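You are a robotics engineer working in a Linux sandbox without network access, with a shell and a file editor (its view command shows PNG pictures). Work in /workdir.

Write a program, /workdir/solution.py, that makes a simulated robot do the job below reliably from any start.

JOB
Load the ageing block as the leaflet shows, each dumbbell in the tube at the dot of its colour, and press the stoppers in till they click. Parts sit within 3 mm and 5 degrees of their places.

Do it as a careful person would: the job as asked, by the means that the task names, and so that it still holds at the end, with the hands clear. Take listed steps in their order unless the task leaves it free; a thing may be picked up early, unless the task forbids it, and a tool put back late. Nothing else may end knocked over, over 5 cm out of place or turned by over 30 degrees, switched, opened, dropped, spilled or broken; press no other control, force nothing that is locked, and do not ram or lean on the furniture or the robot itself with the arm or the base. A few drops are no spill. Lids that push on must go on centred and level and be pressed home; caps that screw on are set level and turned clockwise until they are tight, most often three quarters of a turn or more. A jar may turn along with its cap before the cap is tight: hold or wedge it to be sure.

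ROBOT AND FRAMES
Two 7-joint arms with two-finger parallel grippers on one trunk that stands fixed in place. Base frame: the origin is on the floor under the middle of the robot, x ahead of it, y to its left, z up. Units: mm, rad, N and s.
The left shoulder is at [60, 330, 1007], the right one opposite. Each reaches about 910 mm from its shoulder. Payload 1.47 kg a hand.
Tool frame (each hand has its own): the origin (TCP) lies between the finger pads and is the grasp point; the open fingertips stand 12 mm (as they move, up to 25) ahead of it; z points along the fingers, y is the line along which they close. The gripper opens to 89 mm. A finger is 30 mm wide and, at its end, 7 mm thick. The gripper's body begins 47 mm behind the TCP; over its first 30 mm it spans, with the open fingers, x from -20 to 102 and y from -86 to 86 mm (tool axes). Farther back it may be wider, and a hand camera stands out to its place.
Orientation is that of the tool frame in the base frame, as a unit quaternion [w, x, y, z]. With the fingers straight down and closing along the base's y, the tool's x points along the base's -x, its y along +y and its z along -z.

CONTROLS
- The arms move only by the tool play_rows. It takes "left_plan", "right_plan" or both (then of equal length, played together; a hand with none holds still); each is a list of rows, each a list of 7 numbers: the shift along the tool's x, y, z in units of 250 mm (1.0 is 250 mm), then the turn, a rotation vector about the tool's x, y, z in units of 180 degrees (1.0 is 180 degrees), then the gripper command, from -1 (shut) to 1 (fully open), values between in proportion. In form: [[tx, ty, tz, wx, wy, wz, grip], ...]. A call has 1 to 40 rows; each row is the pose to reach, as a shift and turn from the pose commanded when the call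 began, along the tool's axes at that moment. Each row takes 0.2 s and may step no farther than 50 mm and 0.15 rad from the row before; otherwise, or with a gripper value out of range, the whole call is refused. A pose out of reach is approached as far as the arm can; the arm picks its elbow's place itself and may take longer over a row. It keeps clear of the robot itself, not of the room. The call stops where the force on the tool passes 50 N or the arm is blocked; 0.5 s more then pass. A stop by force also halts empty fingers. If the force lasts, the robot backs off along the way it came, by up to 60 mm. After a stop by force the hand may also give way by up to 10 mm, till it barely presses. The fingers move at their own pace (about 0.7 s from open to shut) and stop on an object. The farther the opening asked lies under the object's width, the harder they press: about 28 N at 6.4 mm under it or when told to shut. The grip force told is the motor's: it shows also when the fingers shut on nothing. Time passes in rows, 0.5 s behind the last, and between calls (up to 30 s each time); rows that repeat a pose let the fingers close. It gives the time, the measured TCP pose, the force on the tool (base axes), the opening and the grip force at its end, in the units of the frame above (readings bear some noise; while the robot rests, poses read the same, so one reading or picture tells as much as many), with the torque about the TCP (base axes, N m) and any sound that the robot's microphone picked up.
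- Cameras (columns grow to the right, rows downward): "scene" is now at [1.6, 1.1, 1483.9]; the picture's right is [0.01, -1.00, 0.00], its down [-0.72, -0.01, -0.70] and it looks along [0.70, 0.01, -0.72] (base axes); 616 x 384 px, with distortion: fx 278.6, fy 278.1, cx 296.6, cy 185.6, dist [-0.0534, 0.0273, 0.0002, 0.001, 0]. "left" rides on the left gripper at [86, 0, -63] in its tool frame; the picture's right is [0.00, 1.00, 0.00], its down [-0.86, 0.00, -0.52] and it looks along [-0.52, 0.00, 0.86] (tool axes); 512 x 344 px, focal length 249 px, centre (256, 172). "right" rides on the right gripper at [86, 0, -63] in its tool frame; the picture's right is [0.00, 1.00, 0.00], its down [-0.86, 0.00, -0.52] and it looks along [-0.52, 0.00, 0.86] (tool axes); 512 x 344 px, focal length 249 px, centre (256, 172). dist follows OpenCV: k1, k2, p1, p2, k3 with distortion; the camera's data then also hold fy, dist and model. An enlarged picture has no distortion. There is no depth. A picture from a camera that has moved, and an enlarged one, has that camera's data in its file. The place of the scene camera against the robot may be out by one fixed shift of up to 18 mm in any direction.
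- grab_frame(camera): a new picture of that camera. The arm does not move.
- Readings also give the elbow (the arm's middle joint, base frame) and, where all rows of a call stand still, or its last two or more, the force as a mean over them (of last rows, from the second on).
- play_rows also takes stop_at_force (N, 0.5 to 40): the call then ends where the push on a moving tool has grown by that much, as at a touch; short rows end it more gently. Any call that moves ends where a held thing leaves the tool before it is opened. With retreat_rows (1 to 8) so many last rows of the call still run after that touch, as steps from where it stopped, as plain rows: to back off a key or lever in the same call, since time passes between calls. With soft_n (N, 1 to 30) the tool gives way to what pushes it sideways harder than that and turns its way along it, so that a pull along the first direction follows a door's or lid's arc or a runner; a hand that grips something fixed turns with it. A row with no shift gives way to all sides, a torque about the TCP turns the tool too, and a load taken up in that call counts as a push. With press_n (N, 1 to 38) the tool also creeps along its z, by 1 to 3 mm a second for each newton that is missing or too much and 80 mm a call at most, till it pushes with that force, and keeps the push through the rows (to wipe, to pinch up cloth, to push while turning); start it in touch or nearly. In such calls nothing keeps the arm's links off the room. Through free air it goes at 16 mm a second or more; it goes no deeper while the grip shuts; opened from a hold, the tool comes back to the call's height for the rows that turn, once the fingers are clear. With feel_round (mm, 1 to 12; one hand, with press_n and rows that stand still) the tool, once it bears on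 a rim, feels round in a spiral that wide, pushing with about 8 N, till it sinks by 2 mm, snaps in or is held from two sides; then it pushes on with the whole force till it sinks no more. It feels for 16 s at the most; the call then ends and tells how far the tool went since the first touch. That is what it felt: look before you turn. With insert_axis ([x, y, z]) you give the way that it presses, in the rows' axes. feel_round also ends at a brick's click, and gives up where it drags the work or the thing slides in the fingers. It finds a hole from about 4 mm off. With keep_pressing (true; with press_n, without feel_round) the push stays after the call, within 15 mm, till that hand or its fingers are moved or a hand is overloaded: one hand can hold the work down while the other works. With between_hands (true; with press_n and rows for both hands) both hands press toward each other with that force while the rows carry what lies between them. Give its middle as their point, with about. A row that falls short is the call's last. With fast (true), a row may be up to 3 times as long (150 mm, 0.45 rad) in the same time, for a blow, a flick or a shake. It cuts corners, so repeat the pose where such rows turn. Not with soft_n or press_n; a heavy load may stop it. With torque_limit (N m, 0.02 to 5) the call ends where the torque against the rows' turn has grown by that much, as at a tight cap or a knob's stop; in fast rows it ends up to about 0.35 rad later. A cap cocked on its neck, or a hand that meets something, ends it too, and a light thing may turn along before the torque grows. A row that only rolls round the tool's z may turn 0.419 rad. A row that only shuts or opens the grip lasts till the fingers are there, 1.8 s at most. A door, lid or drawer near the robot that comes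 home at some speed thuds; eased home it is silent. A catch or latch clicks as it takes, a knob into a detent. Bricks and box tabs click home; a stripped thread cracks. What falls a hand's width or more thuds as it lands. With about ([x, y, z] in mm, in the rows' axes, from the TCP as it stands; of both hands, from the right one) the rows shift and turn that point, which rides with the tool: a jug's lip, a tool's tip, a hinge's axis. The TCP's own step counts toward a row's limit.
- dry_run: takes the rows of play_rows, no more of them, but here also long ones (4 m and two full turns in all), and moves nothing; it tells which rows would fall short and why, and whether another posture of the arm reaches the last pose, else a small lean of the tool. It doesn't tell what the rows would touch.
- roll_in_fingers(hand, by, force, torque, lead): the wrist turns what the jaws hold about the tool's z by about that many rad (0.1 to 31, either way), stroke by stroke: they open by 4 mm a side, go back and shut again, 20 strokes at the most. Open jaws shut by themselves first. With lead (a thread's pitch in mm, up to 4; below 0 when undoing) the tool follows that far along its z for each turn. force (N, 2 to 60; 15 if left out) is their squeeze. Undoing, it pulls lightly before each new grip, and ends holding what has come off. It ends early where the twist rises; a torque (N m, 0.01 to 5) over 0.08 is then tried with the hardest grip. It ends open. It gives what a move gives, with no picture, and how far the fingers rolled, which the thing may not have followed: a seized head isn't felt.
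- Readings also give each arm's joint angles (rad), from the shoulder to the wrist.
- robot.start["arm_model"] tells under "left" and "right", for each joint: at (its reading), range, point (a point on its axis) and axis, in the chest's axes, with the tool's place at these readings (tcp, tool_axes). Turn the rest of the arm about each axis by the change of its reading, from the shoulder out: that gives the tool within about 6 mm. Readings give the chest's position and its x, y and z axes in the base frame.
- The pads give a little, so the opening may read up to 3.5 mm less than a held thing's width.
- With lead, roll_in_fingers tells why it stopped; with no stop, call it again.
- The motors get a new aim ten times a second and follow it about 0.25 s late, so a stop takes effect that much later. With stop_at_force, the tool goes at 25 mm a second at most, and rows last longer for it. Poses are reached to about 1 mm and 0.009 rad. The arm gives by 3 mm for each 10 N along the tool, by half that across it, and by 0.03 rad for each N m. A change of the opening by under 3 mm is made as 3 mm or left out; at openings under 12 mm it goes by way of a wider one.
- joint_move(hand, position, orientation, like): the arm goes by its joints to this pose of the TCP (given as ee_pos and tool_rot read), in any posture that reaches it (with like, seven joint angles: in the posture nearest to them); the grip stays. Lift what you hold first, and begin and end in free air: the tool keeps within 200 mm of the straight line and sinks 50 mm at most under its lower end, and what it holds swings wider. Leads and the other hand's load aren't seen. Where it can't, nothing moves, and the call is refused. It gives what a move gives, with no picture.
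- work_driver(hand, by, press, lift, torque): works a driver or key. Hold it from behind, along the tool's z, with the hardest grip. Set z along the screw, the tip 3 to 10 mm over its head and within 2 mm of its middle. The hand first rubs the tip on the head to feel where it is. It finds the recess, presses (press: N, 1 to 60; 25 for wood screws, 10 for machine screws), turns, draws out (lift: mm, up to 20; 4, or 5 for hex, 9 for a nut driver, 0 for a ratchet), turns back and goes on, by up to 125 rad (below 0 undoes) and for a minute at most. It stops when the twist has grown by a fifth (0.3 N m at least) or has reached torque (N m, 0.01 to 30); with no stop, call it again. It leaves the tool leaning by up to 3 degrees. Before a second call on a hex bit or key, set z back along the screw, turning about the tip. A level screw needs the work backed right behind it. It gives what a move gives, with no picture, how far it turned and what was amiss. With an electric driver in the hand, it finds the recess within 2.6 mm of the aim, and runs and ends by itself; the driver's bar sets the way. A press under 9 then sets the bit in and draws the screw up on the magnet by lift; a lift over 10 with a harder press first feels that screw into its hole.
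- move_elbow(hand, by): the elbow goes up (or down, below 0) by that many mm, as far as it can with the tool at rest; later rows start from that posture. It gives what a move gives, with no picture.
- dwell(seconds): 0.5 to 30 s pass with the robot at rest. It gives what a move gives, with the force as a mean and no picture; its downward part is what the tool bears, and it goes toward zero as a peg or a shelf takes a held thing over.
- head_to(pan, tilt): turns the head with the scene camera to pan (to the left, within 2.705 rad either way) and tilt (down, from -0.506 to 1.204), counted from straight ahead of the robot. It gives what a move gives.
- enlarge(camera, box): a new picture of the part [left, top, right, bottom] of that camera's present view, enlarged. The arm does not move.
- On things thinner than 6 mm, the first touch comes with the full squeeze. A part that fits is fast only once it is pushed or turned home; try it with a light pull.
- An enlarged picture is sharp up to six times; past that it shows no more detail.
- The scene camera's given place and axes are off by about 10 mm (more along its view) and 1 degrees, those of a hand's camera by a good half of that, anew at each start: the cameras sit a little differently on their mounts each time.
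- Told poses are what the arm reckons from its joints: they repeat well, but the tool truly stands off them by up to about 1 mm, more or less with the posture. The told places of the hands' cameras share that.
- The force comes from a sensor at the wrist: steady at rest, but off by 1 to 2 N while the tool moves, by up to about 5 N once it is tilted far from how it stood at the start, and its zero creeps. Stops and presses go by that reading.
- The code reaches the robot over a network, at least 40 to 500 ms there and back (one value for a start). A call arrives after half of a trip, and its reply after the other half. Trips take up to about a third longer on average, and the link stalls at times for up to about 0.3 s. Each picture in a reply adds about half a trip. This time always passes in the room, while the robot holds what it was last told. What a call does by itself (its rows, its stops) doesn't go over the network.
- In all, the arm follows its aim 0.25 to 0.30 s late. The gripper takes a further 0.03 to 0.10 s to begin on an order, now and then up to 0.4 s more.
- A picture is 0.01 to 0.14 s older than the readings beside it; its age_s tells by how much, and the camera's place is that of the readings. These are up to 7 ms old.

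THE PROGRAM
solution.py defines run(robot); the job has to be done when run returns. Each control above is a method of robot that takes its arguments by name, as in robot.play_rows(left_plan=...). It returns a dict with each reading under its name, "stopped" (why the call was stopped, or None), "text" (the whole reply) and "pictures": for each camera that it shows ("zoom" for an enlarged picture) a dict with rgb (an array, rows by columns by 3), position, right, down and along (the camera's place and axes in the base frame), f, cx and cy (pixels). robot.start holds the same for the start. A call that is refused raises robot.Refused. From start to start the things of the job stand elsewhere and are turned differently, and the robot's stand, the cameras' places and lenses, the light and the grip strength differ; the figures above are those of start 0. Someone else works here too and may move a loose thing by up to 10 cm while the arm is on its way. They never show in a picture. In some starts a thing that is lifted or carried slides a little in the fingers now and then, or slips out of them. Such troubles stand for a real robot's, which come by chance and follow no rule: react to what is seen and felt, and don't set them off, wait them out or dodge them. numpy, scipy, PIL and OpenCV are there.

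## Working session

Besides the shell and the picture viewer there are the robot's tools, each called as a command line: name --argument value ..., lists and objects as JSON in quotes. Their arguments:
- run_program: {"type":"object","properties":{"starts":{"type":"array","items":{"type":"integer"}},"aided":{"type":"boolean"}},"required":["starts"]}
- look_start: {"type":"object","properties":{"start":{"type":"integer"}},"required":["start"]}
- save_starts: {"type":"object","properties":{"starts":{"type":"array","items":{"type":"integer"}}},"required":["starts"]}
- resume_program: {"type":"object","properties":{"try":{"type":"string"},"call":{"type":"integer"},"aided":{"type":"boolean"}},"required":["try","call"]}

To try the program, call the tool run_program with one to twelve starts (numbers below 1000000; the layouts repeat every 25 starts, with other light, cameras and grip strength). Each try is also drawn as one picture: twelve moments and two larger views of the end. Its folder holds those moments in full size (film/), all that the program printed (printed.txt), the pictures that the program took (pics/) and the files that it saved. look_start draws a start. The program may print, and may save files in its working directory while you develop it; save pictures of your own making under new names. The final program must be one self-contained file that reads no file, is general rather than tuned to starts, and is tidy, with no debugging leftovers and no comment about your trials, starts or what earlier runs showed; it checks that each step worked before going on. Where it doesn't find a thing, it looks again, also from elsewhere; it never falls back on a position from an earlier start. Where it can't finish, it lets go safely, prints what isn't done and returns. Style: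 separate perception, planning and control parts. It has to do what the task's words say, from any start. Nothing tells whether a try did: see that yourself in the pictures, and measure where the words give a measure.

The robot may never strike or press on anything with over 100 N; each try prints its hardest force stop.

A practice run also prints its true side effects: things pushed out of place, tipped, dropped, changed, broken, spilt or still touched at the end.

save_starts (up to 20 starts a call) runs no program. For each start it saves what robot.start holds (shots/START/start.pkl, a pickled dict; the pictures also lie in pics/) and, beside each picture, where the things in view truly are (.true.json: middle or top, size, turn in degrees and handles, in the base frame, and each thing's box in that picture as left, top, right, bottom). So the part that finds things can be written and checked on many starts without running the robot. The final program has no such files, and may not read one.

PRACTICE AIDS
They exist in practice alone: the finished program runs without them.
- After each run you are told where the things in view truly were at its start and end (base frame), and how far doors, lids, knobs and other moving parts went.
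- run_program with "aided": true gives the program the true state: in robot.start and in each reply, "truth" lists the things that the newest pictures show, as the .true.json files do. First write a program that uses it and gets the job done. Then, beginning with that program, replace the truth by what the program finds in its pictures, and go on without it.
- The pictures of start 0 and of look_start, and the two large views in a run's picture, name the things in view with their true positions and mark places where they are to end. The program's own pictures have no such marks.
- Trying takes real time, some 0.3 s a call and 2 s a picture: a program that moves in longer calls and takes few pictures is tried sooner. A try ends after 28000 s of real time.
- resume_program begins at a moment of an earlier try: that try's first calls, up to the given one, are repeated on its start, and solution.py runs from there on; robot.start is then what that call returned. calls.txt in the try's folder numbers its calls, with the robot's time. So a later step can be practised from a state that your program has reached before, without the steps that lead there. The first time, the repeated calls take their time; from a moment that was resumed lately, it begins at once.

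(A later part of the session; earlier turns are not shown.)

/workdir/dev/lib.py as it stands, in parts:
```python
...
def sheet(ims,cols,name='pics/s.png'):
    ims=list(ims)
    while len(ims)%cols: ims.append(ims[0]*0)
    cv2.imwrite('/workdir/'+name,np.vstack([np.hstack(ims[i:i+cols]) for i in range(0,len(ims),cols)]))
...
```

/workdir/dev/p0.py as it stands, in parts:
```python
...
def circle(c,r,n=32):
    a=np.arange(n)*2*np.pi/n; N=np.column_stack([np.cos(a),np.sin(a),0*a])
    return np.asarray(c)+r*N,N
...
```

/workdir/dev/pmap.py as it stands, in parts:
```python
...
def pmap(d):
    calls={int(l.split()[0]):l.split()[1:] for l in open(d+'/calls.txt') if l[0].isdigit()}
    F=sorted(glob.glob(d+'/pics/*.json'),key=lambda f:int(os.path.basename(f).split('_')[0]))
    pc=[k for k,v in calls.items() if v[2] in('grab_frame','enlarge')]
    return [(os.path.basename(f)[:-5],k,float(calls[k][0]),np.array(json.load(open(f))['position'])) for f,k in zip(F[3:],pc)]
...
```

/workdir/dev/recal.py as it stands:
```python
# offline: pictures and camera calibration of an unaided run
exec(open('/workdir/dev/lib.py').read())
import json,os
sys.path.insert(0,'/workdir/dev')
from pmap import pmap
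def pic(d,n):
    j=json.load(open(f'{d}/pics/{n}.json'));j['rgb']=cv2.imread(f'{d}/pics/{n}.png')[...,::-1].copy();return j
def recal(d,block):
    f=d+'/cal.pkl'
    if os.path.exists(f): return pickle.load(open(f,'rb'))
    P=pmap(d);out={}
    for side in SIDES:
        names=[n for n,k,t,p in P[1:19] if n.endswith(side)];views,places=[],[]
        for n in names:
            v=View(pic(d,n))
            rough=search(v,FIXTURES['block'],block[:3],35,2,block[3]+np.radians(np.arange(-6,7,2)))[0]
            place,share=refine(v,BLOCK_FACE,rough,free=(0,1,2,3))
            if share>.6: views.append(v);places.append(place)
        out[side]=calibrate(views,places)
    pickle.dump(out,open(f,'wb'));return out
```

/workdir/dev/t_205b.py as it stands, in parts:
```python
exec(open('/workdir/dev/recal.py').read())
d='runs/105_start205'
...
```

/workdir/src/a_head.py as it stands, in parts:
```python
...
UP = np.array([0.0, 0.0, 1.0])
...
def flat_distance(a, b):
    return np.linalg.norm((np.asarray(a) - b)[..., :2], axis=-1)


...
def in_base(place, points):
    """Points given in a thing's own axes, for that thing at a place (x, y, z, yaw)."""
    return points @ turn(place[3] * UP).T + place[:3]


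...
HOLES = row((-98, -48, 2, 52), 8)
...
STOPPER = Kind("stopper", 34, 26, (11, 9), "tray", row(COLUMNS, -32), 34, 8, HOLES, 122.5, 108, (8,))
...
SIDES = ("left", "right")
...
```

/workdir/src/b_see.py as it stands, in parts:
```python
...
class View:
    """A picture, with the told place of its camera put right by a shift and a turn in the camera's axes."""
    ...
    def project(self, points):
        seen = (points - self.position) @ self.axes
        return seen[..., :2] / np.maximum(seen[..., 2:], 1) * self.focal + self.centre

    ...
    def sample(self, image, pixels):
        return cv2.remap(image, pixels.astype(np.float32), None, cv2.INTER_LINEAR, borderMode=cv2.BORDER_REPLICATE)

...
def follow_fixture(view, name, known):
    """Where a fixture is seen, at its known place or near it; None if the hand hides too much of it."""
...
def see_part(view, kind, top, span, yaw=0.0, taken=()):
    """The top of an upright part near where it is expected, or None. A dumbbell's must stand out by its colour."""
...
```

View /workdir/runs/108_start209/film.png

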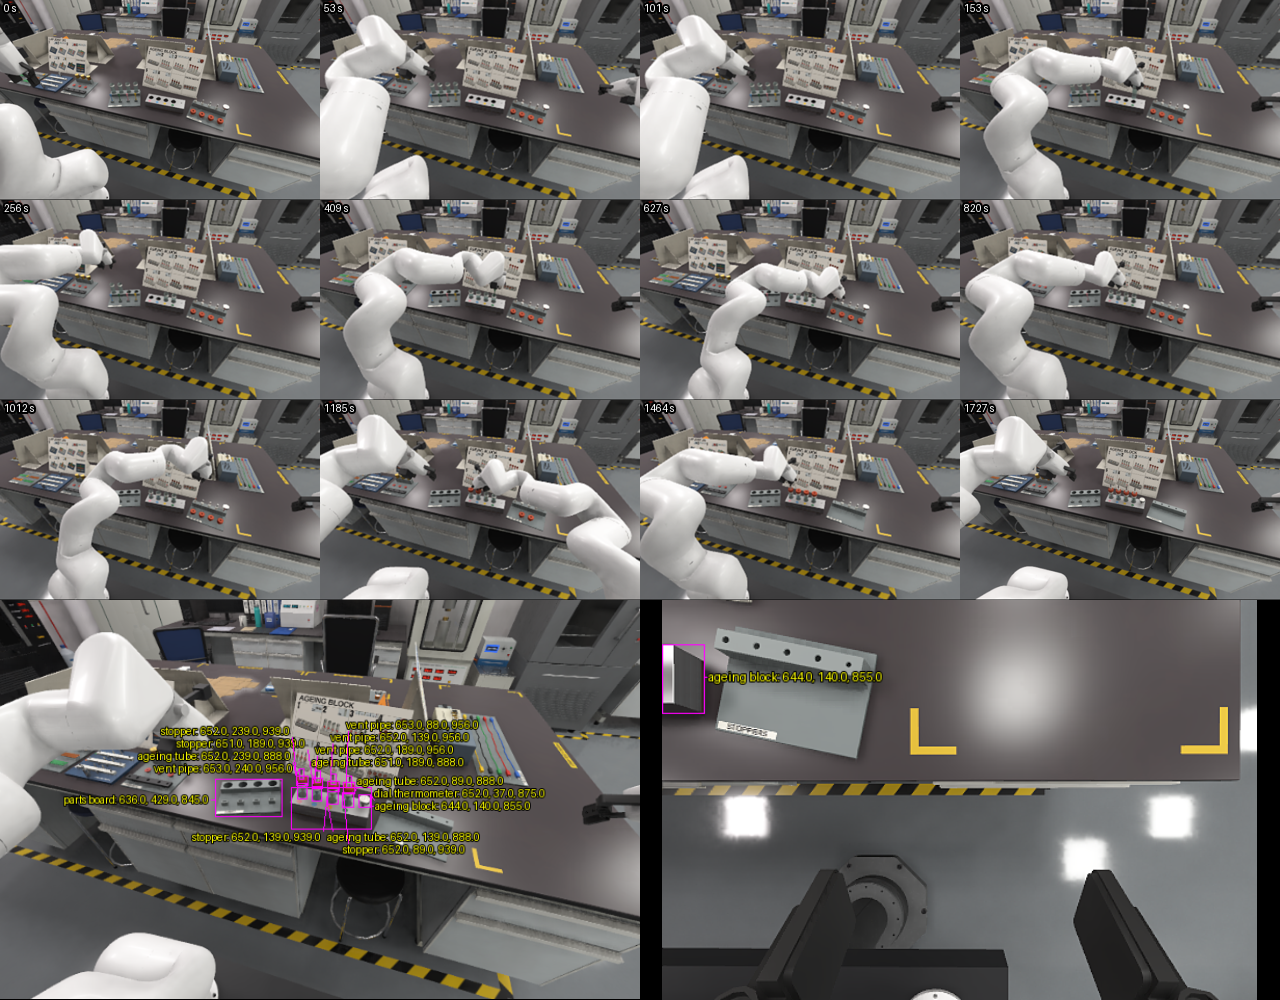

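```bash
cd /workdir && sed -n 90,200p src/a_head.py; cat src/e_job.py
```

```text
@dataclass(frozen=True, eq=False)
class Kind:
    """One kind of part. Heights count from the bench; slots and seats lie in the axes of board and block.

    `mouth` is the height of the opening that takes the part; `falls` are the heights over its seat at which
    it may be let go, where the fingers can't follow it all the way or, holding it stiffly, would rock the tube.
    """
    name: str
    width: float
    length: float
    grip_depths: tuple
    board: str
    slots: np.ndarray
    stock_top: float
    holder_top: float
    seats: np.ndarray
    seated_top: float
    mouth: float
    falls: tuple = (0,)


BLOCK_TOP = 50.0
BOARD_SIZE, BOARD_TOP = np.array([220.0, 160.0]), 8.0
HOLES = row((-98, -48, 2, 52), 8)
DOTS = row((-98, -48, 2, 52), -26)
COLUMNS = (-81, -27, 27, 81)

TUBE = Kind("tube", 30, 100, (30, 22, 16), "rack", row(COLUMNS, 44), 108, 31, HOLES, 108, BLOCK_TOP)
DUMBBELL = Kind("dumbbell", 12.3, 75, (8,), "rack", row(COLUMNS, -35), 83, 25, HOLES, 86.5, 108, (31.5,))
STOPPER = Kind("stopper", 34, 26, (11, 9), "tray", row(COLUMNS, -32), 34, 8, HOLES, 122.5, 108, (8,))
VENT = Kind("vent pipe", 7, 65, (17,), "tray", row((-90, -46, -2, 42), 44), 76, 41, HOLES, 159.5, 122.5)
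THERMOMETER = Kind("thermometer", 36, 73, (10, 8), "tray", row((86,), 44), 82, 41, row((103.3,), 8), 82, BLOCK_TOP,
                   (0, 16, 33))
KINDS = (TUBE, DUMBBELL, STOPPER, VENT, THERMOMETER)
DUMBBELL_THICKNESS = 3.0
VENT_COLLAR = 15.0
AXIS_WHEN_LYING = {DUMBBELL: DUMBBELL_THICKNESS / 2, VENT: VENT_COLLAR / 2}

SIDES = ("left", "right")
FULL_OPENING = 88.8
MOUNT = Pose(np.array([86.0, 0.0, -63.5]), np.array([[0, -0.8563, -0.5165], [1, 0, 0], [0, -0.5165, 0.8563]]))
FOCAL, FRAME = 249.0, np.array([512.0, 344.0])


class Surveyor:
    """Looks with the hands' cameras and keeps the layout up to date."""

    def __init__(self, arms, layout):
        self.arms, self.layout = arms, layout

    def use(self, side):
        """One arm works at a time."""
        for arm in self.arms.values():
            if arm.side != side:
                arm.park()
        if self.arms[side].rests_at is PARKED[side]:
            self.arms[side].get_ready()
        return self.arms[side]

    def look_down(self, target, distance, swing=0.0, plumb=False):
        """Brings the camera that gets there best over a target."""
        views = {side: plan_view(side, target, distance, self.layout.obstacles(), swing, plumb) for side in SIDES}
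        side = min(SIDES, key=lambda side: views[side][1] + flat_distance(target, SHOULDERS[side]) / 1000)
        arm, pose = self.use(side), views[side][0]
        if not arm.travel(pose):
            arm.get_ready()
            arm.travel(pose)
        arm.rest_force()
        return arm

    def survey(self):
        for arm in self.arms.values():
            arm.unwind(PARKED[arm.side])
            arm.park()
        self.find_block()
        bench = np.mean([self.calibrate(side) for side in SIDES])
        block = self.layout.places["block"]
        block[2] = bench
        for name, usual in (("tray", -1), ("rack", 1)):
            self.find(name, [np.array([WORK_SPOT[0], block[1] + usual * y, bench]) for y in (280, 170, 420, -280)])

    def find_block(self):
        """A first, rough place of the block, and with it the height of the bench."""
        for side, y in (("left", 110), ("right", -110), ("left", 300), ("right", -300)):
            arm = self.use(side)
            arm.move(Pose(np.array([WORK_SPOT[0] - 50, y, 1200]), tool_axes(-0.3 * np.sign(y), PLUMB_VIEW)))
            view = arm.look()
            place, score = max((search(view, FIXTURES["block"], WORK_SPOT + [0, y, z], 260, 3, ALL_ROUND)
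                                for z in (-20, 0, 20)), key=lambda found: found[1])
            log('block', place, score)
            if score > 0.65:
                self.layout.places["block"] = place
                return
        raise Setback("the block wasn't found")

    def calibrate(self, side):
        """Finds how a hand's camera sits on its mount, from views of the block; gives the height of the bench."""
        for _ in range(ATTEMPTS):
            arm, block, views, places, stand_offs = self.use(side), self.layout.places["block"], [], [], []
            for pose in plan_calibration(side, block[:3] + BLOCK_TOP * UP, self.layout.obstacles()):
                arm.move(pose)
                arm.rest_force()
                view = arm.look()
                rough = search(view, FIXTURES["block"], block[:3], 35, 2, block[3] + np.radians(np.arange(-6, 7, 2)))[0]
                place, share = refine(view, BLOCK_FACE, rough, free=(0, 1, 2, 3))
                if share > 0.6:
                    views.append(view)
                    places.append(place)
                    stand_offs.append(view.tool_position - arm.pose.position)
            arm.park()
            if len(views) >= 6:
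                correction, block, misfit = calibrate(views, places)
                log('cal', side, len(views), correction[:3], correction[3:] * 1e3, block, '%.2f' % misfit)
                if misfit < 0.25:
                    arm.correction, arm.stand_off = correction, np.median(stand_offs, 0)
                    log('stand off', arm.stand_off, np.std(stand_offs, 0))
                    self.layout.places["block"] = block - np.r_[arm.stand_off, 0]
                    return self.layout.bench
            self.find_block()
        raise Setback("the cameras couldn't be set right")

    def find(self, name, spots):
        """Seeks a fixture from over each spot in turn and measures it from straight above; gives that view."""
        for spot in spots:
            for _ in range(3):
                view = self.look_down(spot + BLOCK_TOP * UP, 280).look()
                place = see_fixture(view, name, spot)
                if place is None:
                    break
                if flat_distance(place[:3], spot) < 40:
                    self.layout.places[name] = place
                    return view
                spot = place[:3]
        raise Setback(f"the {name} wasn't found")

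    def find_again(self, name):
        known = self.layout.places[name][:3]
        return self.find(name, [known + shift for shift in ([0, 0, 0], [0, 100, 0], [0, -100, 0], [-70, 0, 0])])

    def pair_colours(self):
        """For each hole the slot of the dumbbell that has its dot's colour."""
        view = self.find_again("rack")
        tabs = [view.colour(in_base(self.layout.places["rack"], TAB_LINE + top))
                for (kind, _), top in self.layout.stock.items() if kind is DUMBBELL]
        view = self.find_again("block")
        middles = in_base(self.layout.places["block"], DOTS + BLOCK_TOP * UP)
        dots = [view.colour(rings(4, middle).points) for middle in middles]
        log('colours', match_colours(dots, tabs), *np.round(dots), *np.round(tabs))
        return match_colours(dots, tabs)

    def follow(self, arm, name):
        """Measures a fixture from where the hand is, so that the hand's own errors drop out; False if it is hidden."""
        known = self.layout.places[name]
        place = follow_fixture(arm.look(), name, known)
        if place is None:
            return False
        self.layout.places[name] = place
        if np.linalg.norm((place - known) * [1, 1, 0, 100]) > 10:
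            raise Setback(f"the {name} has moved")
        return True

    def locate(self, arm, kind, top, yaw=0.0):
        return see_part(arm.look_closely(top, kind.width + 40), kind, top, 6, yaw)

    def look_into_tube(self, seat):
        """How far the dumbbell's top and its foot are off its seat, or None."""
        for swing in (0.0, 0.6):
            arm = self.look_down(self.layout.seat_top(DUMBBELL, seat), 190, swing, plumb=True)
            self.follow(arm, "block")
            middle = self.layout.seat_top(DUMBBELL, seat)
            seen = see_dumbbell(arm.look_closely(middle, 45), middle)
            if seen:
                return seen
        return None

    def off_centre(self, kind, name, spot):
        """From straight above: how far a part's top is off a spot on a fixture, or None if it isn't there."""
        arm = self.look_down(in_base(self.layout.places[name], spot), 170, plumb=True)
        self.follow(arm, name)
        top = in_base(self.layout.places[name], spot)
        seen = self.locate(arm, kind, top)
        return None if seen is None else seen - top

    def off_seat(self, kind, seat):
        return self.off_centre(kind, "block", kind.seats[seat] + kind.seated_top * UP)

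    def is_seated(self, kind, seat):
        return (self.look_into_tube(seat) if kind is DUMBBELL else self.off_seat(kind, seat)) is not None

    def mouth_offset(self, kind, seat):
        """Tubes have play in the block, so the mouth that takes a stopper or a pipe is off the seat's middle."""
        offset = self.off_seat({STOPPER: TUBE, VENT: STOPPER}[kind], seat) if kind in (STOPPER, VENT) else None
        log('  mouth', offset)
        return np.zeros(3) if offset is None else offset

    def slant(self, kind):
        """Where a part's lower end is against its top. The thermometer leans in its slot, and stays so when held."""
        if kind is not THERMOMETER:
            return np.zeros(3)
        offset = self.off_centre(kind, kind.board, kind.slots[0] + kind.stock_top * UP)
        log('  slant', offset)
        return np.zeros(3) if offset is None else -1.6 * offset / max(np.linalg.norm(offset) / 2, 1)

    def find_part(self, kind, slot):
        """Seeks a part in its slot and then elsewhere. One that isn't found is struck from the stock."""
        self.find_again(kind.board)
        self.layout.lying.pop((kind, slot), None)
        known = self.layout.stock_top(kind, slot)
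        top = self.locate(self.look_down(known, 230), kind, known, self.layout.places[kind.board][3])
        if top is not None:
            self.layout.note_stock(kind, slot, top)
        elif not (kind in SILHOUETTES and self.find_lying(kind, slot) or self.find_standing(kind, slot)):
            del self.layout.stock[kind, slot]

    def find_standing(self, kind, slot):
        """Seeks a part that stands free all round its slot, on its board and on the bench."""
        known = self.layout.stock_top(kind, slot)
        others = [self.layout.stock_top(*part) for part in self.layout.stock if part[0] is kind and part[1] != slot]
        others += [self.layout.seat_top(*part) for part in self.layout.loaded if part[0] is kind]
        for shift in ([0, 0, 0], [0, 80, 0], [0, -80, 0], [-70, 0, 0], [60, 0, 0]):
            arm = self.look_down(known + shift, 230)
            view = arm.look()
            top = see_part(view, kind, known, 130, taken=others)
            if top is not None:
                height = self.layout.floor_at(top) + kind.length
                sight = (top - view.position) * (height - view.position[2]) / (top - view.position)[2]
                top = self.locate(arm, kind, view.position + sight)
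            if top is not None:
                self.layout.note_stock(kind, slot, top)
                return True
        return False

    def find_lying(self, kind, slot):
        """Seeks a slim part that has fallen, all the way from its board to the block."""
        board, block = (self.layout.places[name][:3] for name in (kind.board, "block"))
        for x, share in itertools.product((0, 90, -110), (0.5, 0, 1)):
            spot = board + share * (block - board) + [x, 0, AXIS_WHEN_LYING[kind] + BOARD_TOP / 2]
            arm = self.look_down(spot, 260)
            rough = see_lying(arm.look(), kind, spot, 180)
            if rough is not None and self.locate_lying(arm, kind, slot, rough):
                return True
        return False

    def locate_lying(self, arm, kind, slot, rough):
        middle = np.r_[rough[:2], self.layout.floor_at(rough[:3]) + AXIS_WHEN_LYING[kind]]
        place = see_lying(arm.look_closely(middle, 130), kind, middle, 12)
        if place is not None:
            self.layout.lying[kind, slot] = place
        return place is not None

    def check_lying(self, arm, kind, slot):
        arm.rest_force()
        if not self.locate_lying(arm, kind, slot, self.layout.lying[kind, slot]):
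            raise Setback("it isn't where it lay")


class Handling:
    """What one hand does with one part."""

    def __init__(self, surveyor, grasp, kind, slot):
        self.surveyor, self.layout, self.arm = surveyor, surveyor.layout, surveyor.use(grasp.side)
        self.grasp, self.kind, self.slot = grasp, kind, slot

    def holds(self):
        width = self.grasp.width
        return self.arm.grip < width and max(width - 3, 1.5) < self.arm.opening < width + 1.5

    def check_hold(self):
        if not self.holds():
            raise Setback("it isn't in the fingers")

    @property
    def source(self):
        return self.layout.stock_top(self.kind, self.slot)

    def visit_board(self):
        self.arm.swing_to(backed_off(self.grasp.raised(self.source, TAKE), CLEAR_HEIGHT))
        self.surveyor.follow(self.arm, self.kind.board)

    def approach(self, goal):
        """Goes over the part; False if the arm couldn't take it from there to the goal."""
        arm, grasp = self.arm, self.grasp
        arm.get_ready()
        start, end = grasp.raised(self.source, TAKE), grasp.raised(goal, LEAVE)
        entry = backed_off(start, CLEAR_HEIGHT)
        route = [grasp.pose(self.source, TAKE), start, swing_between(start, end), end,
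                 grasp.pose(goal + grasp.fall * UP, LEAVE), end]
        if not arm.can_follow(swing_between(arm.pose, entry), entry, start, *route):
            log('  dry run failed')
            return False
        self.visit_board()
        arm.grip = grasp.width + grasp.spare
        arm.go(grasp.raised(self.source, TAKE), grasp.pose(self.source + (grasp.depth + 22) * UP, TAKE))
        return arm.can_follow(*route)

    def pick(self):
        arm, grasp, kind = self.arm, self.grasp, self.kind
        top = self.surveyor.locate(arm, kind, self.source, self.layout.places[kind.board][3])
        if top is None:
            raise Setback("it isn't where it was")
        self.layout.note_stock(kind, self.slot, top)
        arm.settle(grasp.pose(top + (grasp.depth + 4) * UP, TAKE))
        if arm.feel_down(grasp.pose(top, TAKE), 5, step=2.5) > 2.5:
            raise Setback("the fingers met something")
        arm.settle(grasp.pose(top, TAKE))
        arm.set_grip(grasp.width - 4 if kind is STOPPER else max(grasp.width - 7, 0))
        self.check_hold()
        arm.go(self.over(top, TAKE, kind.holder_top), step=4)
        arm.go(grasp.raised(top, TAKE), step=20)
        self.check_hold()

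    def foot_offset(self, slant):
        """Where the held part's lower end is against where it would be if the part hung straight.

        A stopper that came down off centre would rock the tube and topple the dumbbell, so it is looked at.
        A dumbbell that hangs by its edges is centred by the pads and can only swing ahead or back.
< truncated lines 318-425 >
...ero)
        self.dbg('touch')
        arm.play([arm.pose.shifted(way * min(k / 14, 1)) for k in range(1, 18)])
        log('  drawn', way, arm.pose.position - self.grasp.pose(contact, 1).position, arm.force - zero)
        self.dbg('drawn')
        arm.go(arm.pose.shifted(5 * UP), step=0.7)
        self.dbg('lifted')
        arm.go(self.over(contact + way, LEAVE, DUMBBELL.mouth), step=4)

    def lever_tube(self, mouth, way):
        """Tips a tube along the way with the held pipe. Over the rim of its hole, its foot then slides back."""
        arm, inside = self.arm, self.grasp.pose(mouth + (self.kind.length - 10) * UP, LEAVE)
        if arm.feel_down(inside, 3, step=2.5) > 3:
            raise Setback("the pipe didn't get into the tube")
        arm.go(inside.shifted(7 * way), step=2)
        arm.move(inside.shifted(15 * way), step=0.4, stop_at_force=4)
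        log('  levered', (arm.pose.position - inside.position) @ way, arm.force, arm.stopped)
        self.dbg('levered')
        arm.go(inside.shifted(5 * way), step=0.3)
        self.dbg('eased')

    def put_back(self):
        """Returns the part to where it was taken from, as deep as it will go."""
        with suppress(Setback):
            self.arm.swing_to(self.grasp.raised(self.source, TAKE), step=30)
            self.visit_board()
        with suppress(Setback):
            self.bring(self.source, TAKE, self.kind.holder_top)
        with suppress(Setback):
            self.insert(self.source, TAKE, self.kind.holder_top)
        self.release()

    def rise(self):
        height = self.grasp.raised(np.zeros(3), TAKE).position[2]
        if self.arm.pose.position[2] < height - 2:
            self.arm.move(self.arm.pose.at_height(height), step=20)

    def finish(self):
        """Leaves the hand empty and clear of everything."""
        if self.holds():
            self.rise()
            self.put_back()
        elif self.arm.grip < self.grasp.width:
            self.arm.set_grip(max(self.arm.opening, self.grasp.width) + SPARE_TO_LEAVE)
        self.rise()


class Retrieval(Handling):
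    """What one hand does with a part that lies: it takes it with plumb fingers and carries it with level ones."""

    def way_down(self):
        """Poses with plumb fingers: at the parking place, high over the part, low over it and on it."""
        place = self.layout.lying[self.kind, self.slot]
        heading = self.grasp.headings[TAKE] + wrapped(place[3] - self.grasp.headings[TAKE], np.pi)
        way = plan_descent(self.arm.side, self.grasp.over_lying(self.kind, place[:3], heading))
        return [Pose(PARKED[self.arm.side].position, way[0].axes), *way]

    def approach(self, goal):
        arm, grasp = self.arm, self.grasp
        arm.get_ready()
        end, way = grasp.raised(goal, LEAVE), self.way_down()
        if not arm.can_follow(swing_between(arm.pose, end), end, grasp.pose(goal + grasp.fall * UP, LEAVE), end):
            log('  dry run failed (leave)')
            return False
        arm.park()
        arm.unwind(way[0])
        log('  way', arm.can_follow(*way), arm.q)
        return arm.can_follow(*way)

    def descend(self):
        *_, high, low, pose = self.way_down()
        self.arm.go(high)
        self.arm.go(low, step=5, stop_at_force=5)
        self.arm.touch_floor(pose)

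    def pick(self):
        arm = self.arm
        arm.go(self.way_down()[1])
        self.surveyor.check_lying(arm, self.kind, self.slot)
        arm.set_grip(RETRIEVAL_OPENING)
        self.descend()
        arm.set_grip(max(self.grasp.width - 7, 0))
        self.check_hold()
        self.dbg('gripped')
        arm.go(arm.pose.shifted(12 * UP), step=4)
        arm.go(*self.way_down()[-2::-1], step=25)
        self.dbg('up')
        arm.unwind(READY[arm.side])
        self.check_hold()

    def put_back(self):
        """Lays the part down where it lay."""
        with suppress(Setback):
            self.arm.swing_to(READY[self.arm.side])
            self.arm.unwind(self.way_down()[0])
            self.descend()
        self.release()

    def rise(self):
        """Plumb fingers go back up the way they came."""
        if self.arm.pose.axes[2, 2] < -0.9:
            for pose in self.way_down()[-2::-1]:
                if pose.position[2] > self.arm.pose.position[2]:
                    self.arm.move(pose, step=25)
            self.arm.unwind(PARKED[self.arm.side])
        super().rise()


class Relocation(Handling):
    """What one hand does with a pipe that lies where it can't be retrieved: it lays it down on the tray."""

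    @property
    def source(self):
        return self.layout.lying[self.kind, self.slot][:3]

    def pick(self):
        arm, grasp = self.arm, self.grasp
        self.surveyor.check_lying(arm, self.kind, self.slot)
        arm.touch_floor(grasp.pose(self.source, TAKE))
        arm.set_grip(grasp.width - 7)
        self.dbg('gripped')
        self.check_hold()
        arm.go(arm.pose.shifted(12 * UP), step=4)

    def put_back(self):
        with suppress(Setback):
            self.arm.swing_to(self.grasp.raised(self.layout.laying_spot, LEAVE), step=30)
            self.arm.touch_floor(self.grasp.pose(self.layout.laying_spot, LEAVE))
        self.release()


class Job:
    """Loads the block step by step."""

    def __init__(self, robot):
        self.arms = {side: Arm(robot, side) for side in SIDES}
        self.layout = Layout()
        self.surveyor = Surveyor(self.arms, self.layout)
        self.dumbbell_slots = []
        self.hand, self.tried = None, []
        self.shifted, self.standing, self.clicked = set(), set(), set()

    def slots(self, kind):
        return [slot for other, slot in self.layout.stock if other is kind]

    @contextmanager
    def holding(self, kind, slots, goal):
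        """Picks a part, in a new way if one has failed before; whatever happens then, the hand ends empty and clear."""
        lying = [slot for slot in slots if (kind, slot) in self.layout.lying]
        options = [(grasp, slot) for slot in slots
                   for grasp in (plan_retrievals if slot in lying else plan_grasps)(self.layout, kind, slot, goal)]
        for _ in range(min(len(options), 20)):
            options.sort(key=lambda option: option[0].cost + 15 * self.tried.count(option[0].style))
            grasp, slot = options.pop(0)
            self.tried.append(grasp.style)
            log(kind.name, slot, f"{grasp.side} t{np.degrees(grasp.tilt):.0f} h{np.degrees(grasp.headings[0]):.0f}>{np.degrees(grasp.headings[1]):.0f} c{grasp.cost:.0f} w{grasp.width} z{grasp.height:.0f} f{grasp.fall}")
            self.hand = (Retrieval if slot in lying else Handling)(self.surveyor, grasp, kind, slot)
            try:
                if self.hand.approach(goal):
                    self.hand.pick()
                    yield self.hand
                    return
            finally:
                self.hand.finish()
        self.hand = None
        raise Setback("there is none within reach")

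    def transfer(self, kind, seat):
        """One attempt at taking a part from its slot to its seat."""
        slots = [slot for slot in self.slots(kind) if kind is not DUMBBELL or slot == self.dumbbell_slots[seat]]
        aside, slant = self.surveyor.mouth_offset(kind, seat), self.surveyor.slant(kind)
        with self.holding(kind, slots, self.layout.seat_top(kind, seat)) as hand:
            hand.bring(self.layout.seat_top(kind, seat) + aside, LEAVE, kind.mouth)
            hand.sight_block(self.layout.seat_top(kind, seat) + aside, kind.mouth)
            top = self.layout.seat_top(kind, seat) + aside
            aim = top + hand.grasp.fall * UP - hand.foot_offset(slant)
            hand.insert(aim, LEAVE, kind.mouth)
            hand.let_go(aim)
            if kind is STOPPER:
                self.press_home(seat, top)
            if kind is not DUMBBELL:
                seen = self.surveyor.locate(hand.arm, kind, top)
                if seen is None or flat_distance(seen, top) > 4:
                    raise Setback("the hand's camera doesn't show it in its seat")
        if kind is DUMBBELL and not self.surveyor.is_seated(kind, seat):
            raise Setback("it isn't seen in its tube")

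    def relocate_pipe(self, slot, goal):
        """Moves a fallen pipe to where it can be retrieved."""
        for grasp in plan_relocations(self.layout, slot, goal)[:12]:
            log('relocate', f"{grasp.side} t{np.degrees(grasp.tilt):.0f} h{np.degrees(grasp.headings[0]):.0f}>{np.degrees(grasp.headings[1]):.0f} c{grasp.cost:.0f} s{grasp.spare:.0f}", self.layout.lying[VENT, slot])
            hand = Relocation(self.surveyor, grasp, VENT, slot)
            try:
                if hand.approach(self.layout.laying_spot):
                    hand.pick()
                    return
            finally:
                hand.finish()

    def recover(self, kind, seat):
        """After a setback: tells whether the part is in its seat after all, and else prepares the next attempt."""
        self.surveyor.find_again("block")
        fallen = [slot for slot in self.slots(kind) if (kind, slot) in self.layout.lying]
        if self.hand:
            if self.surveyor.is_seated(kind, seat):
                return True
            self.surveyor.find_part(kind, self.hand.slot)
        elif kind is VENT and fallen:
            with logged():
                self.relocate_pipe(fallen[0], self.layout.seat_top(kind, seat))
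            self.surveyor.find_part(kind, fallen[0])
        return False

    def load(self, kind, seat):
        """Brings one part into its seat; after a setback it looks at how things stand and tries again."""
        self.tried = []
        for _ in range(ATTEMPTS + 2):
            self.hand = None
            try:
                self.transfer(kind, seat)
                break
            except Setback as why:
                log('!! SETBACK', kind.name, seat, why)
                print(f"Setback with {kind.name} {seat + 1}: {why}. Looking again.")
            if self.recover(kind, seat):
                break
        else:
            raise Setback("all attempts failed")
        del self.layout.stock[kind, self.hand.slot]
        self.layout.loaded.add((kind, seat))

    def press_home(self, seat, top):
        if any(self.hand.press(top, most) for most in (30, 36, 40)):
            self.clicked.add(seat)

    def press_again(self, seat):
        """Goes back to a stopper that sits in its tube's mouth but hasn't been heard to click."""
        top = self.layout.seat_top(STOPPER, seat) + self.surveyor.mouth_offset(VENT, seat)
        arm = self.surveyor.use(self.hand.grasp.side)
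        if arm.travel(self.hand.grasp.pose(top + 30 * UP, LEAVE)):
            self.press_home(seat, top)
            self.hand.rise()

    @contextmanager
    def pipe_over(self, seat, aside):
        """Holds a vent pipe over a tube, to serve as a tool; it goes back to its slot afterwards."""
        goal = self.layout.seat_top(DUMBBELL, seat) + VENT.length * UP
        try:
            with self.holding(VENT, self.slots(VENT), goal) as hand:
                hand.bring(goal + aside, LEAVE, DUMBBELL.mouth)
                hand.sight_block(goal + aside, DUMBBELL.mouth)
                yield hand
        except Setback:
            if self.hand:
                self.surveyor.find_part(VENT, self.hand.slot)
            raise

    def right_dumbbell(self, seat, top, foot):
        """Draws a leaning dumbbell's top over its foot."""
        lean = unit(top - foot)
        way = (np.clip(foot @ lean, -6, 5) - top @ lean) * lean
        with self.pipe_over(seat, top) as hand:
            hand.draw_upright(self.layout.seat_top(DUMBBELL, seat) + top, way)

    def centre_dumbbell(self, seat, offset):
        """Brings a dumbbell nearer to its place by shifting its tube within the play of the hole."""
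        self.shifted.add(seat)
        with self.pipe_over(seat, np.zeros(3)) as hand:
            hand.lever_tube(self.layout.seat_top(TUBE, seat), unit(offset))

    def stand_up(self, seat):
        """Looks down a tube and puts the dumbbell right if need be; tells whether it then stands in the middle.

        While it falls back the same way, it is drawn a little farther past its foot each time.
        """
        beyond, self.tried = None, []
        for attempts_left in range(2 * ATTEMPTS, -1, -1):
            with logged():
                seen = self.surveyor.look_into_tube(seat)
                if seen is None:
                    return False
                top, foot = seen
                if flat_distance(top, foot) > 1:
                    lean = unit(top - foot)
                    beyond = lean * (0 if beyond is None else np.clip(beyond @ lean - 1.2, -2.4, 2.4))
                    if attempts_left:
                        self.right_dumbbell(seat, top, foot + beyond)
                elif flat_distance(top, 0) > TOLERANCE - 1 and seat not in self.shifted and attempts_left > 2:
                    self.centre_dumbbell(seat, top)
                else:
                    return flat_distance(top, 0) < TOLERANCE
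        return False

    def step(self, kind, seat):
        """One part of the leaflet's list. A dumbbell is checked once more before its tube is shut."""
        if kind is STOPPER and self.stand_up(seat):
            self.standing.add(seat)
        self.load(kind, seat)
        if kind is DUMBBELL:
            self.stand_up(seat)
        if kind is STOPPER and seat not in self.clicked:
            self.press_again(seat)

    def run(self):
        self.surveyor.survey()
        self.dumbbell_slots = self.surveyor.pair_colours()
        order = plan_order(self.layout)
        if order != KINDS:
            print("The thermometer goes in before its turn: later on the hand couldn't get at its hole.")
        for kind in order:
            for seat in plan_seats(self.layout, kind):
                try:
                    self.step(kind, seat)
                except Setback as why:
                    print(f"Giving up {kind.name} {seat + 1}: {why}.")

    def wind_up(self):
        """Takes the hands clear and tells what isn't done."""
        for arm in self.arms.values():
            arm.park()
        shut = [seat for seat in range(len(HOLES)) if (STOPPER, seat) in self.layout.loaded]
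        flaws = [f"{kind.name} {seat + 1} isn't loaded"
                 for kind in KINDS for seat in range(len(kind.seats)) if (kind, seat) not in self.layout.loaded]
        flaws += [f"dumbbell {seat + 1} wasn't seen upright and centred" for seat in shut if seat not in self.standing]
        flaws += [f"stopper {seat + 1} didn't click" for seat in shut if seat not in self.clicked]
        print(f"Not done: {'; '.join(flaws)}." if flaws else "The block is loaded.")


def run(robot):
    job = Job(robot)
    try:
        job.run()
    except (Setback, robot.Refused) as why:
        print(f"Can't go on: {why}.")
    job.wind_up()
```

```bash
cd /workdir && grep -n "class View" -A70 src/b_see.py | head -110; cat dev/lib.py | head -30; cat dev/pmap.py
```

```text
16:class View:
17-    """A picture, with the told place of its camera put right by a shift and a turn in the camera's axes."""
18-
19-    def __init__(self, picture, correction=np.zeros(6)):
20-        self.rgb = np.asarray(picture["rgb"], np.float32)
21-        self.tones = np.log(self.rgb + 20)
22-        self.focal, self.centre = picture["f"], np.array([picture["cx"], picture["cy"]]) - 0.5
23-        axes = Rotation.from_matrix(np.column_stack([picture["right"], picture["down"], picture["along"]]))
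24-        self.told = Pose(np.array(picture["position"], float), axes.as_matrix())
25-        self.correct(correction)
26-
27-    def correct(self, correction):
28-        self.position = self.told.position + self.told.axes @ correction[:3]
29-        self.axes = self.told.axes @ turn(correction[3:])
30-
31-    @property
32-    def tool_position(self):
33-        """Where the TCP is, going by the camera's told place."""
34-        return self.told.point(-MOUNT.position @ MOUNT.axes)
35-
36-    def by_colour(self):
37-        """The same view with differences of mere brightness toned down."""
38-        view = copy.copy(self)
39-        view.tones = self.tones - 0.7 * self.tones.mean(-1, keepdims=True)
40-        return view
41-
42-    def project(self, points):
43-        seen = (points - self.position) @ self.axes
44-        return seen[..., :2] / np.maximum(seen[..., 2:], 1) * self.focal + self.centre
45-
46-    def shows(self, pixels, margin=2):
47-        return ((pixels > margin) & (pixels < np.array(self.rgb.shape[1::-1]) - 1 - margin)).all(-1)
48-
49-    def sample(self, image, pixels):
50-        return cv2.remap(image, pixels.astype(np.float32), None, cv2.INTER_LINEAR, borderMode=cv2.BORDER_REPLICATE)
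51-
52-    def colour(self, points):
53-        return np.median(self.sample(self.rgb, self.project(points)[None])[0], axis=0)
54-
55-    def hue(self, points):
56-        tones = self.sample(self.tones, self.project(points)[None])[0]
57-        return np.median(tones - tones.mean(1, keepdims=True), axis=0)
58-
59-    def edge_map(self, centre, half, step):
60-        """Edge directions (as doubled angles) on a level square round the centre, fading where edges are weak."""
61-        pixels = self.project(level_grid(centre, half, step))
62-        coarseness = step * self.focal / max(self.position[2] - centre[2], 50)
63-        plan = self.sample(cv2.GaussianBlur(self.tones, (0, 0), max(0.6 * coarseness, 0.6)), pixels)
64-        slope = cv2.Scharr(plan, -1, 0, 1, scale=1 / 32) + 1j * cv2.Scharr(plan, -1, 1, 0, scale=1 / 32)
65-        power = (abs(slope) ** 2).mean(-1)
66-        around = cv2.GaussianBlur(power, (0, 0), 1.5)
67-        doubled = (slope ** 2).mean(-1) / (0.5 * (power + around) + FAINT_EDGE ** 2) * self.shows(pixels)
68-        return np.dstack([doubled.real, doubled.imag]).astype(np.float32)
69-
70-    def edges(self, shape, reach):
71-        """For each point of a shape the nearest clear edge across it: its pixel, its normal and if there is one."""
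72-        pixels = self.project(shape.points)
73-        tangent = self.project(shape.points + 0.5 * np.cross(UP, shape.normals)) - pixels
74-        tangent /= np.linalg.norm(tangent, axis=1, keepdims=True) + 1e-9
75-        normal = tangent @ [[0, -1], [1, 0]]
76-        normal *= np.sign((normal * (self.project(shape.points + 0.5 * shape.normals) - pixels)).sum(1))[:, None]
77-        ticks = np.arange(-int(reach) - 4, int(reach) + 4.1, 0.5)
78-        lines = pixels[:, None] + normal[:, None] * ticks[:, None]
79-        profile = np.mean([self.sample(self.rgb, lines + tangent[:, None] * k) for k in (-1.5, 0, 1.5)], 0)
80-        slope = ndimage.gaussian_filter1d(profile, 2, axis=1, order=1, mode="nearest") * 2
81-        rise = np.where(shape.bright[:, None], -slope.mean(2), np.sqrt((slope ** 2).mean(2)))
82-        peaks = (rise >= np.roll(rise, 1, 1)) & (rise > np.roll(rise, -1, 1)) & (abs(ticks) <= reach) & (rise > 1)
83-        best = np.argmax(peaks * rise * np.exp(-(ticks / reach) ** 2), 1).clip(1, len(ticks) - 2)
84-        before, at, after = (rise[np.arange(len(best)), best + k] for k in (-1, 0, 1))
85-        offset = ticks[best] + 0.25 * (before - after) / np.minimum(before - 2 * at + after, -1e-6)
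86-        return pixels + normal * offset[:, None], normal, peaks.any(1) & self.shows(pixels, reach + 2)
import pickle,glob,sys,time
for f in ('a_head','b_see','c_plan'): exec(open(f'/workdir/src/{f}.py').read())
np.set_printoptions(precision=2,suppress=True,linewidth=220)
def log(*a): pass
def load(d): return pickle.load(open(d+'/data.pkl','rb'))
def tr(T,n): return sorted([t for t in T if t['name']==n and t['centre'][1]<620],key=lambda t:-t['centre'][1])
def draw(view,shape,sc=2,col=(0,255,0),im=None):
    if im is None: im=cv2.resize(view.rgb[...,::-1].astype('u1'),None,fx=sc,fy=sc,interpolation=cv2.INTER_CUBIC)
    for p in view.project(shape.points): cv2.circle(im,tuple(int(round(v)) for v in (p+.5)*sc-.5),1 if sc>1 else 0,col,-1)
    return im
def sheet(ims,cols,name='pics/s.png'):
    ims=list(ims)
    while len(ims)%cols: ims.append(ims[0]*0)
    cv2.imwrite('/workdir/'+name,np.vstack([np.hstack(ims[i:i+cols]) for i in range(0,len(ims),cols)]))
def snaps(d):
    S=pickle.load(open(d+'/snaps.pkl','rb'))
    for s in S: s['pic']['rgb']=cv2.imdecode(s['pic']['rgb'],1)
    return S
def view(s): return View(s['pic'],s['corr'])
def img(s,sc=1):
    im=cv2.resize(np.ascontiguousarray(s['pic']['rgb'][...,::-1]),None,fx=sc,fy=sc,interpolation=cv2.INTER_AREA if sc<1 else cv2.INTER_CUBIC)
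    cv2.putText(im,'%.0f %s'%(s['clock'],s['tag'][-32:]),(4,16),0,.5,(0,255,255),1);return im
import glob,json,numpy as np,os,sys
def pmap(d):
    calls={int(l.split()[0]):l.split()[1:] for l in open(d+'/calls.txt') if l[0].isdigit()}
    F=sorted(glob.glob(d+'/pics/*.json'),key=lambda f:int(os.path.basename(f).split('_')[0]))
    pc=[k for k,v in calls.items() if v[2] in('grab_frame','enlarge')]
    return [(os.path.basename(f)[:-5],k,float(calls[k][0]),np.array(json.load(open(f))['position'])) for f,k in zip(F[3:],pc)]
if __name__=='__main__':
    for n,k,t,p in pmap(sys.argv[1]):
        if float(sys.argv[2])<t<float(sys.argv[3]): print(n,k,t,p.round(),end=' | ')
```

```bash
cd /workdir && cat > dev/hole_mm.py <<'EOF'
# through-hole views rectified onto the plane of the dumbbell's top; origin = the seat's middle as the truth gives it
import sys
exec(open('/workdir/dev/recal.py').read())
BL={'209':(644,140,-90),'210':(653,-4,-81),'212':(686,62,-116),'221':(695,-60,-109),'222':(599,129,15)}
ims=[]
for d in sys.argv[1:]:
    x,y,a=BL[d[-3:]];block=np.array([x,y,830.,np.radians(a)])
    cal=recal(d,block);P=pmap(d);row_=[]
    for i,(n,k,t,p) in enumerate(P):
        if not n.endswith('zoom') or not 1117<p[2]<1128: continue
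        j=pic(d,n)
        if j['along'][2]>-0.8: continue
        side=P[i-1][0].split('_')[1]
        if side not in SIDES: continue
        im=j['rgb'].astype(float);red=(im[...,0]>1.6*im[...,1])&(im[...,0]>70)
        lab,c=ndimage.label(ndimage.binary_fill_holes(red)&~red)
        if not c: continue
        sizes=ndimage.sum(lab>0,lab,range(1,c+1));m=np.argmax(sizes)+1
        r=j['f']*6.5/170
        if not .4<sizes[m-1]/(np.pi*(r*4/6.5)**2)<1.5: continue
        v=View(j,cal[side][0]);b=cal[side][1]
        seats=in_base(b,HOLES+122.5*UP);s=seats[np.argmin(flat_distance(seats,v.position))]
        blk,share=None,0
        vv=View(pic(d,P[i-1][0]),cal[side][0]);pl=follow_fixture(vv,'block',b)
        if pl is not None: seats=in_base(pl,HOLES+122.5*UP);s=seats[np.argmin(flat_distance(seats,v.position))]
        top=see_part(v,STOPPER,s,6)
        o=s-36*UP
        g=(np.arange(320)-159.5)/20
        pts=o+np.stack(np.broadcast_arrays(-g[:,None],-g[None,:],0*g[:,None]),-1)
        c=v.sample(v.rgb,v.project(pts))[...,::-1]
        c=np.ascontiguousarray((255*(c/255.)**.55).astype('u1'))
        for R in (3,): cv2.circle(c,(160,160),20*R,(255,255,0),1)
        for q in range(-7,8): cv2.circle(c,(160+20*q,160),1,(255,255,255),-1);cv2.circle(c,(160,160+20*q),1,(255,255,255),-1)
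        cv2.putText(c,'%s %d %s'%(d[-3:],k,'' if top is None else (top-s)[:2].round(1)),(2,14),0,.5,(0,0,0),1)
        cv2.putText(c,'cam %s'%((v.position-s)[:2].round(1)),(2,314),0,.5,(0,0,0),1)
        row_.append(c)
    ims+=(row_+[np.zeros((320,320,3),'u1')]*4)[:4]
sheet(ims,4)
EOF
time python dev/hole_mm.py runs/108_start209 runs/108_start210 runs/108_start221
```

```text
real	0m10.437s
user	0m12.139s
sys	0m0.262s
```

View /workdir/pics/s.png

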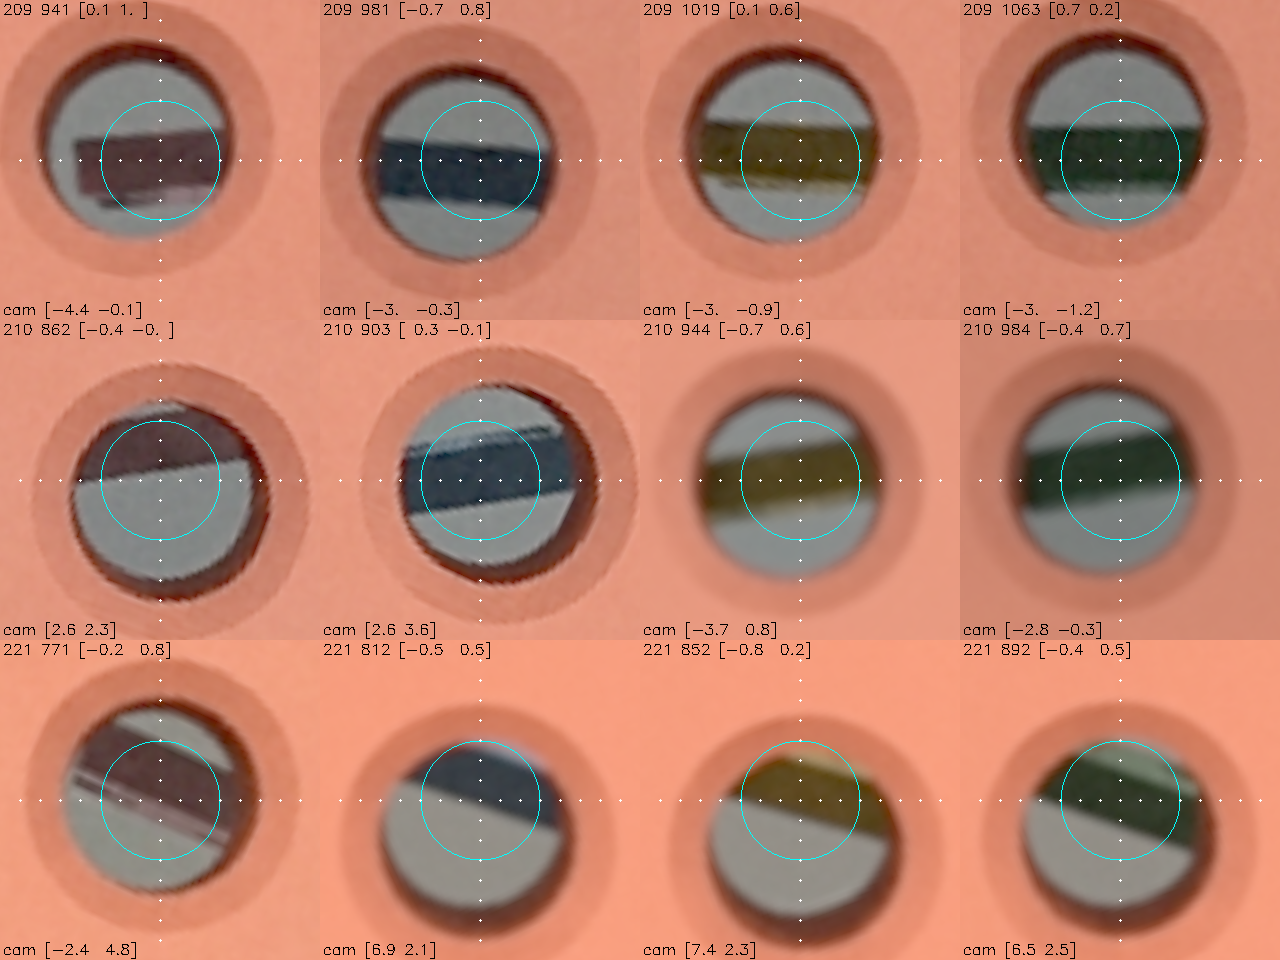

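```bash
cd /workdir && cat > dev/late.py <<'EOF'
import sys
exec(open('/workdir/dev/recal.py').read())
d=sys.argv[1];P=pmap(d)
ims=[]
for n,k,t,p in P[-int(sys.argv[2]):]:
    im=cv2.imread(f'{d}/pics/{n}.png');im=cv2.resize(im,(400,270),interpolation=cv2.INTER_AREA)
    cv2.putText(im,'%s %d'%(n,k),(2,14),0,.5,(0,255,255),1);ims.append(im)
sheet(ims,4)
EOF
python dev/late.py runs/108_start209 16; ls runs/108_start209/film
```

```text
00_0s.png
01_53s.png
02_101s.png
03_153s.png
04_256s.png
05_409s.png
06_627s.png
07_820s.png
08_1012s.png
09_1185s.png
10_1464s.png
11_1727s.png
```

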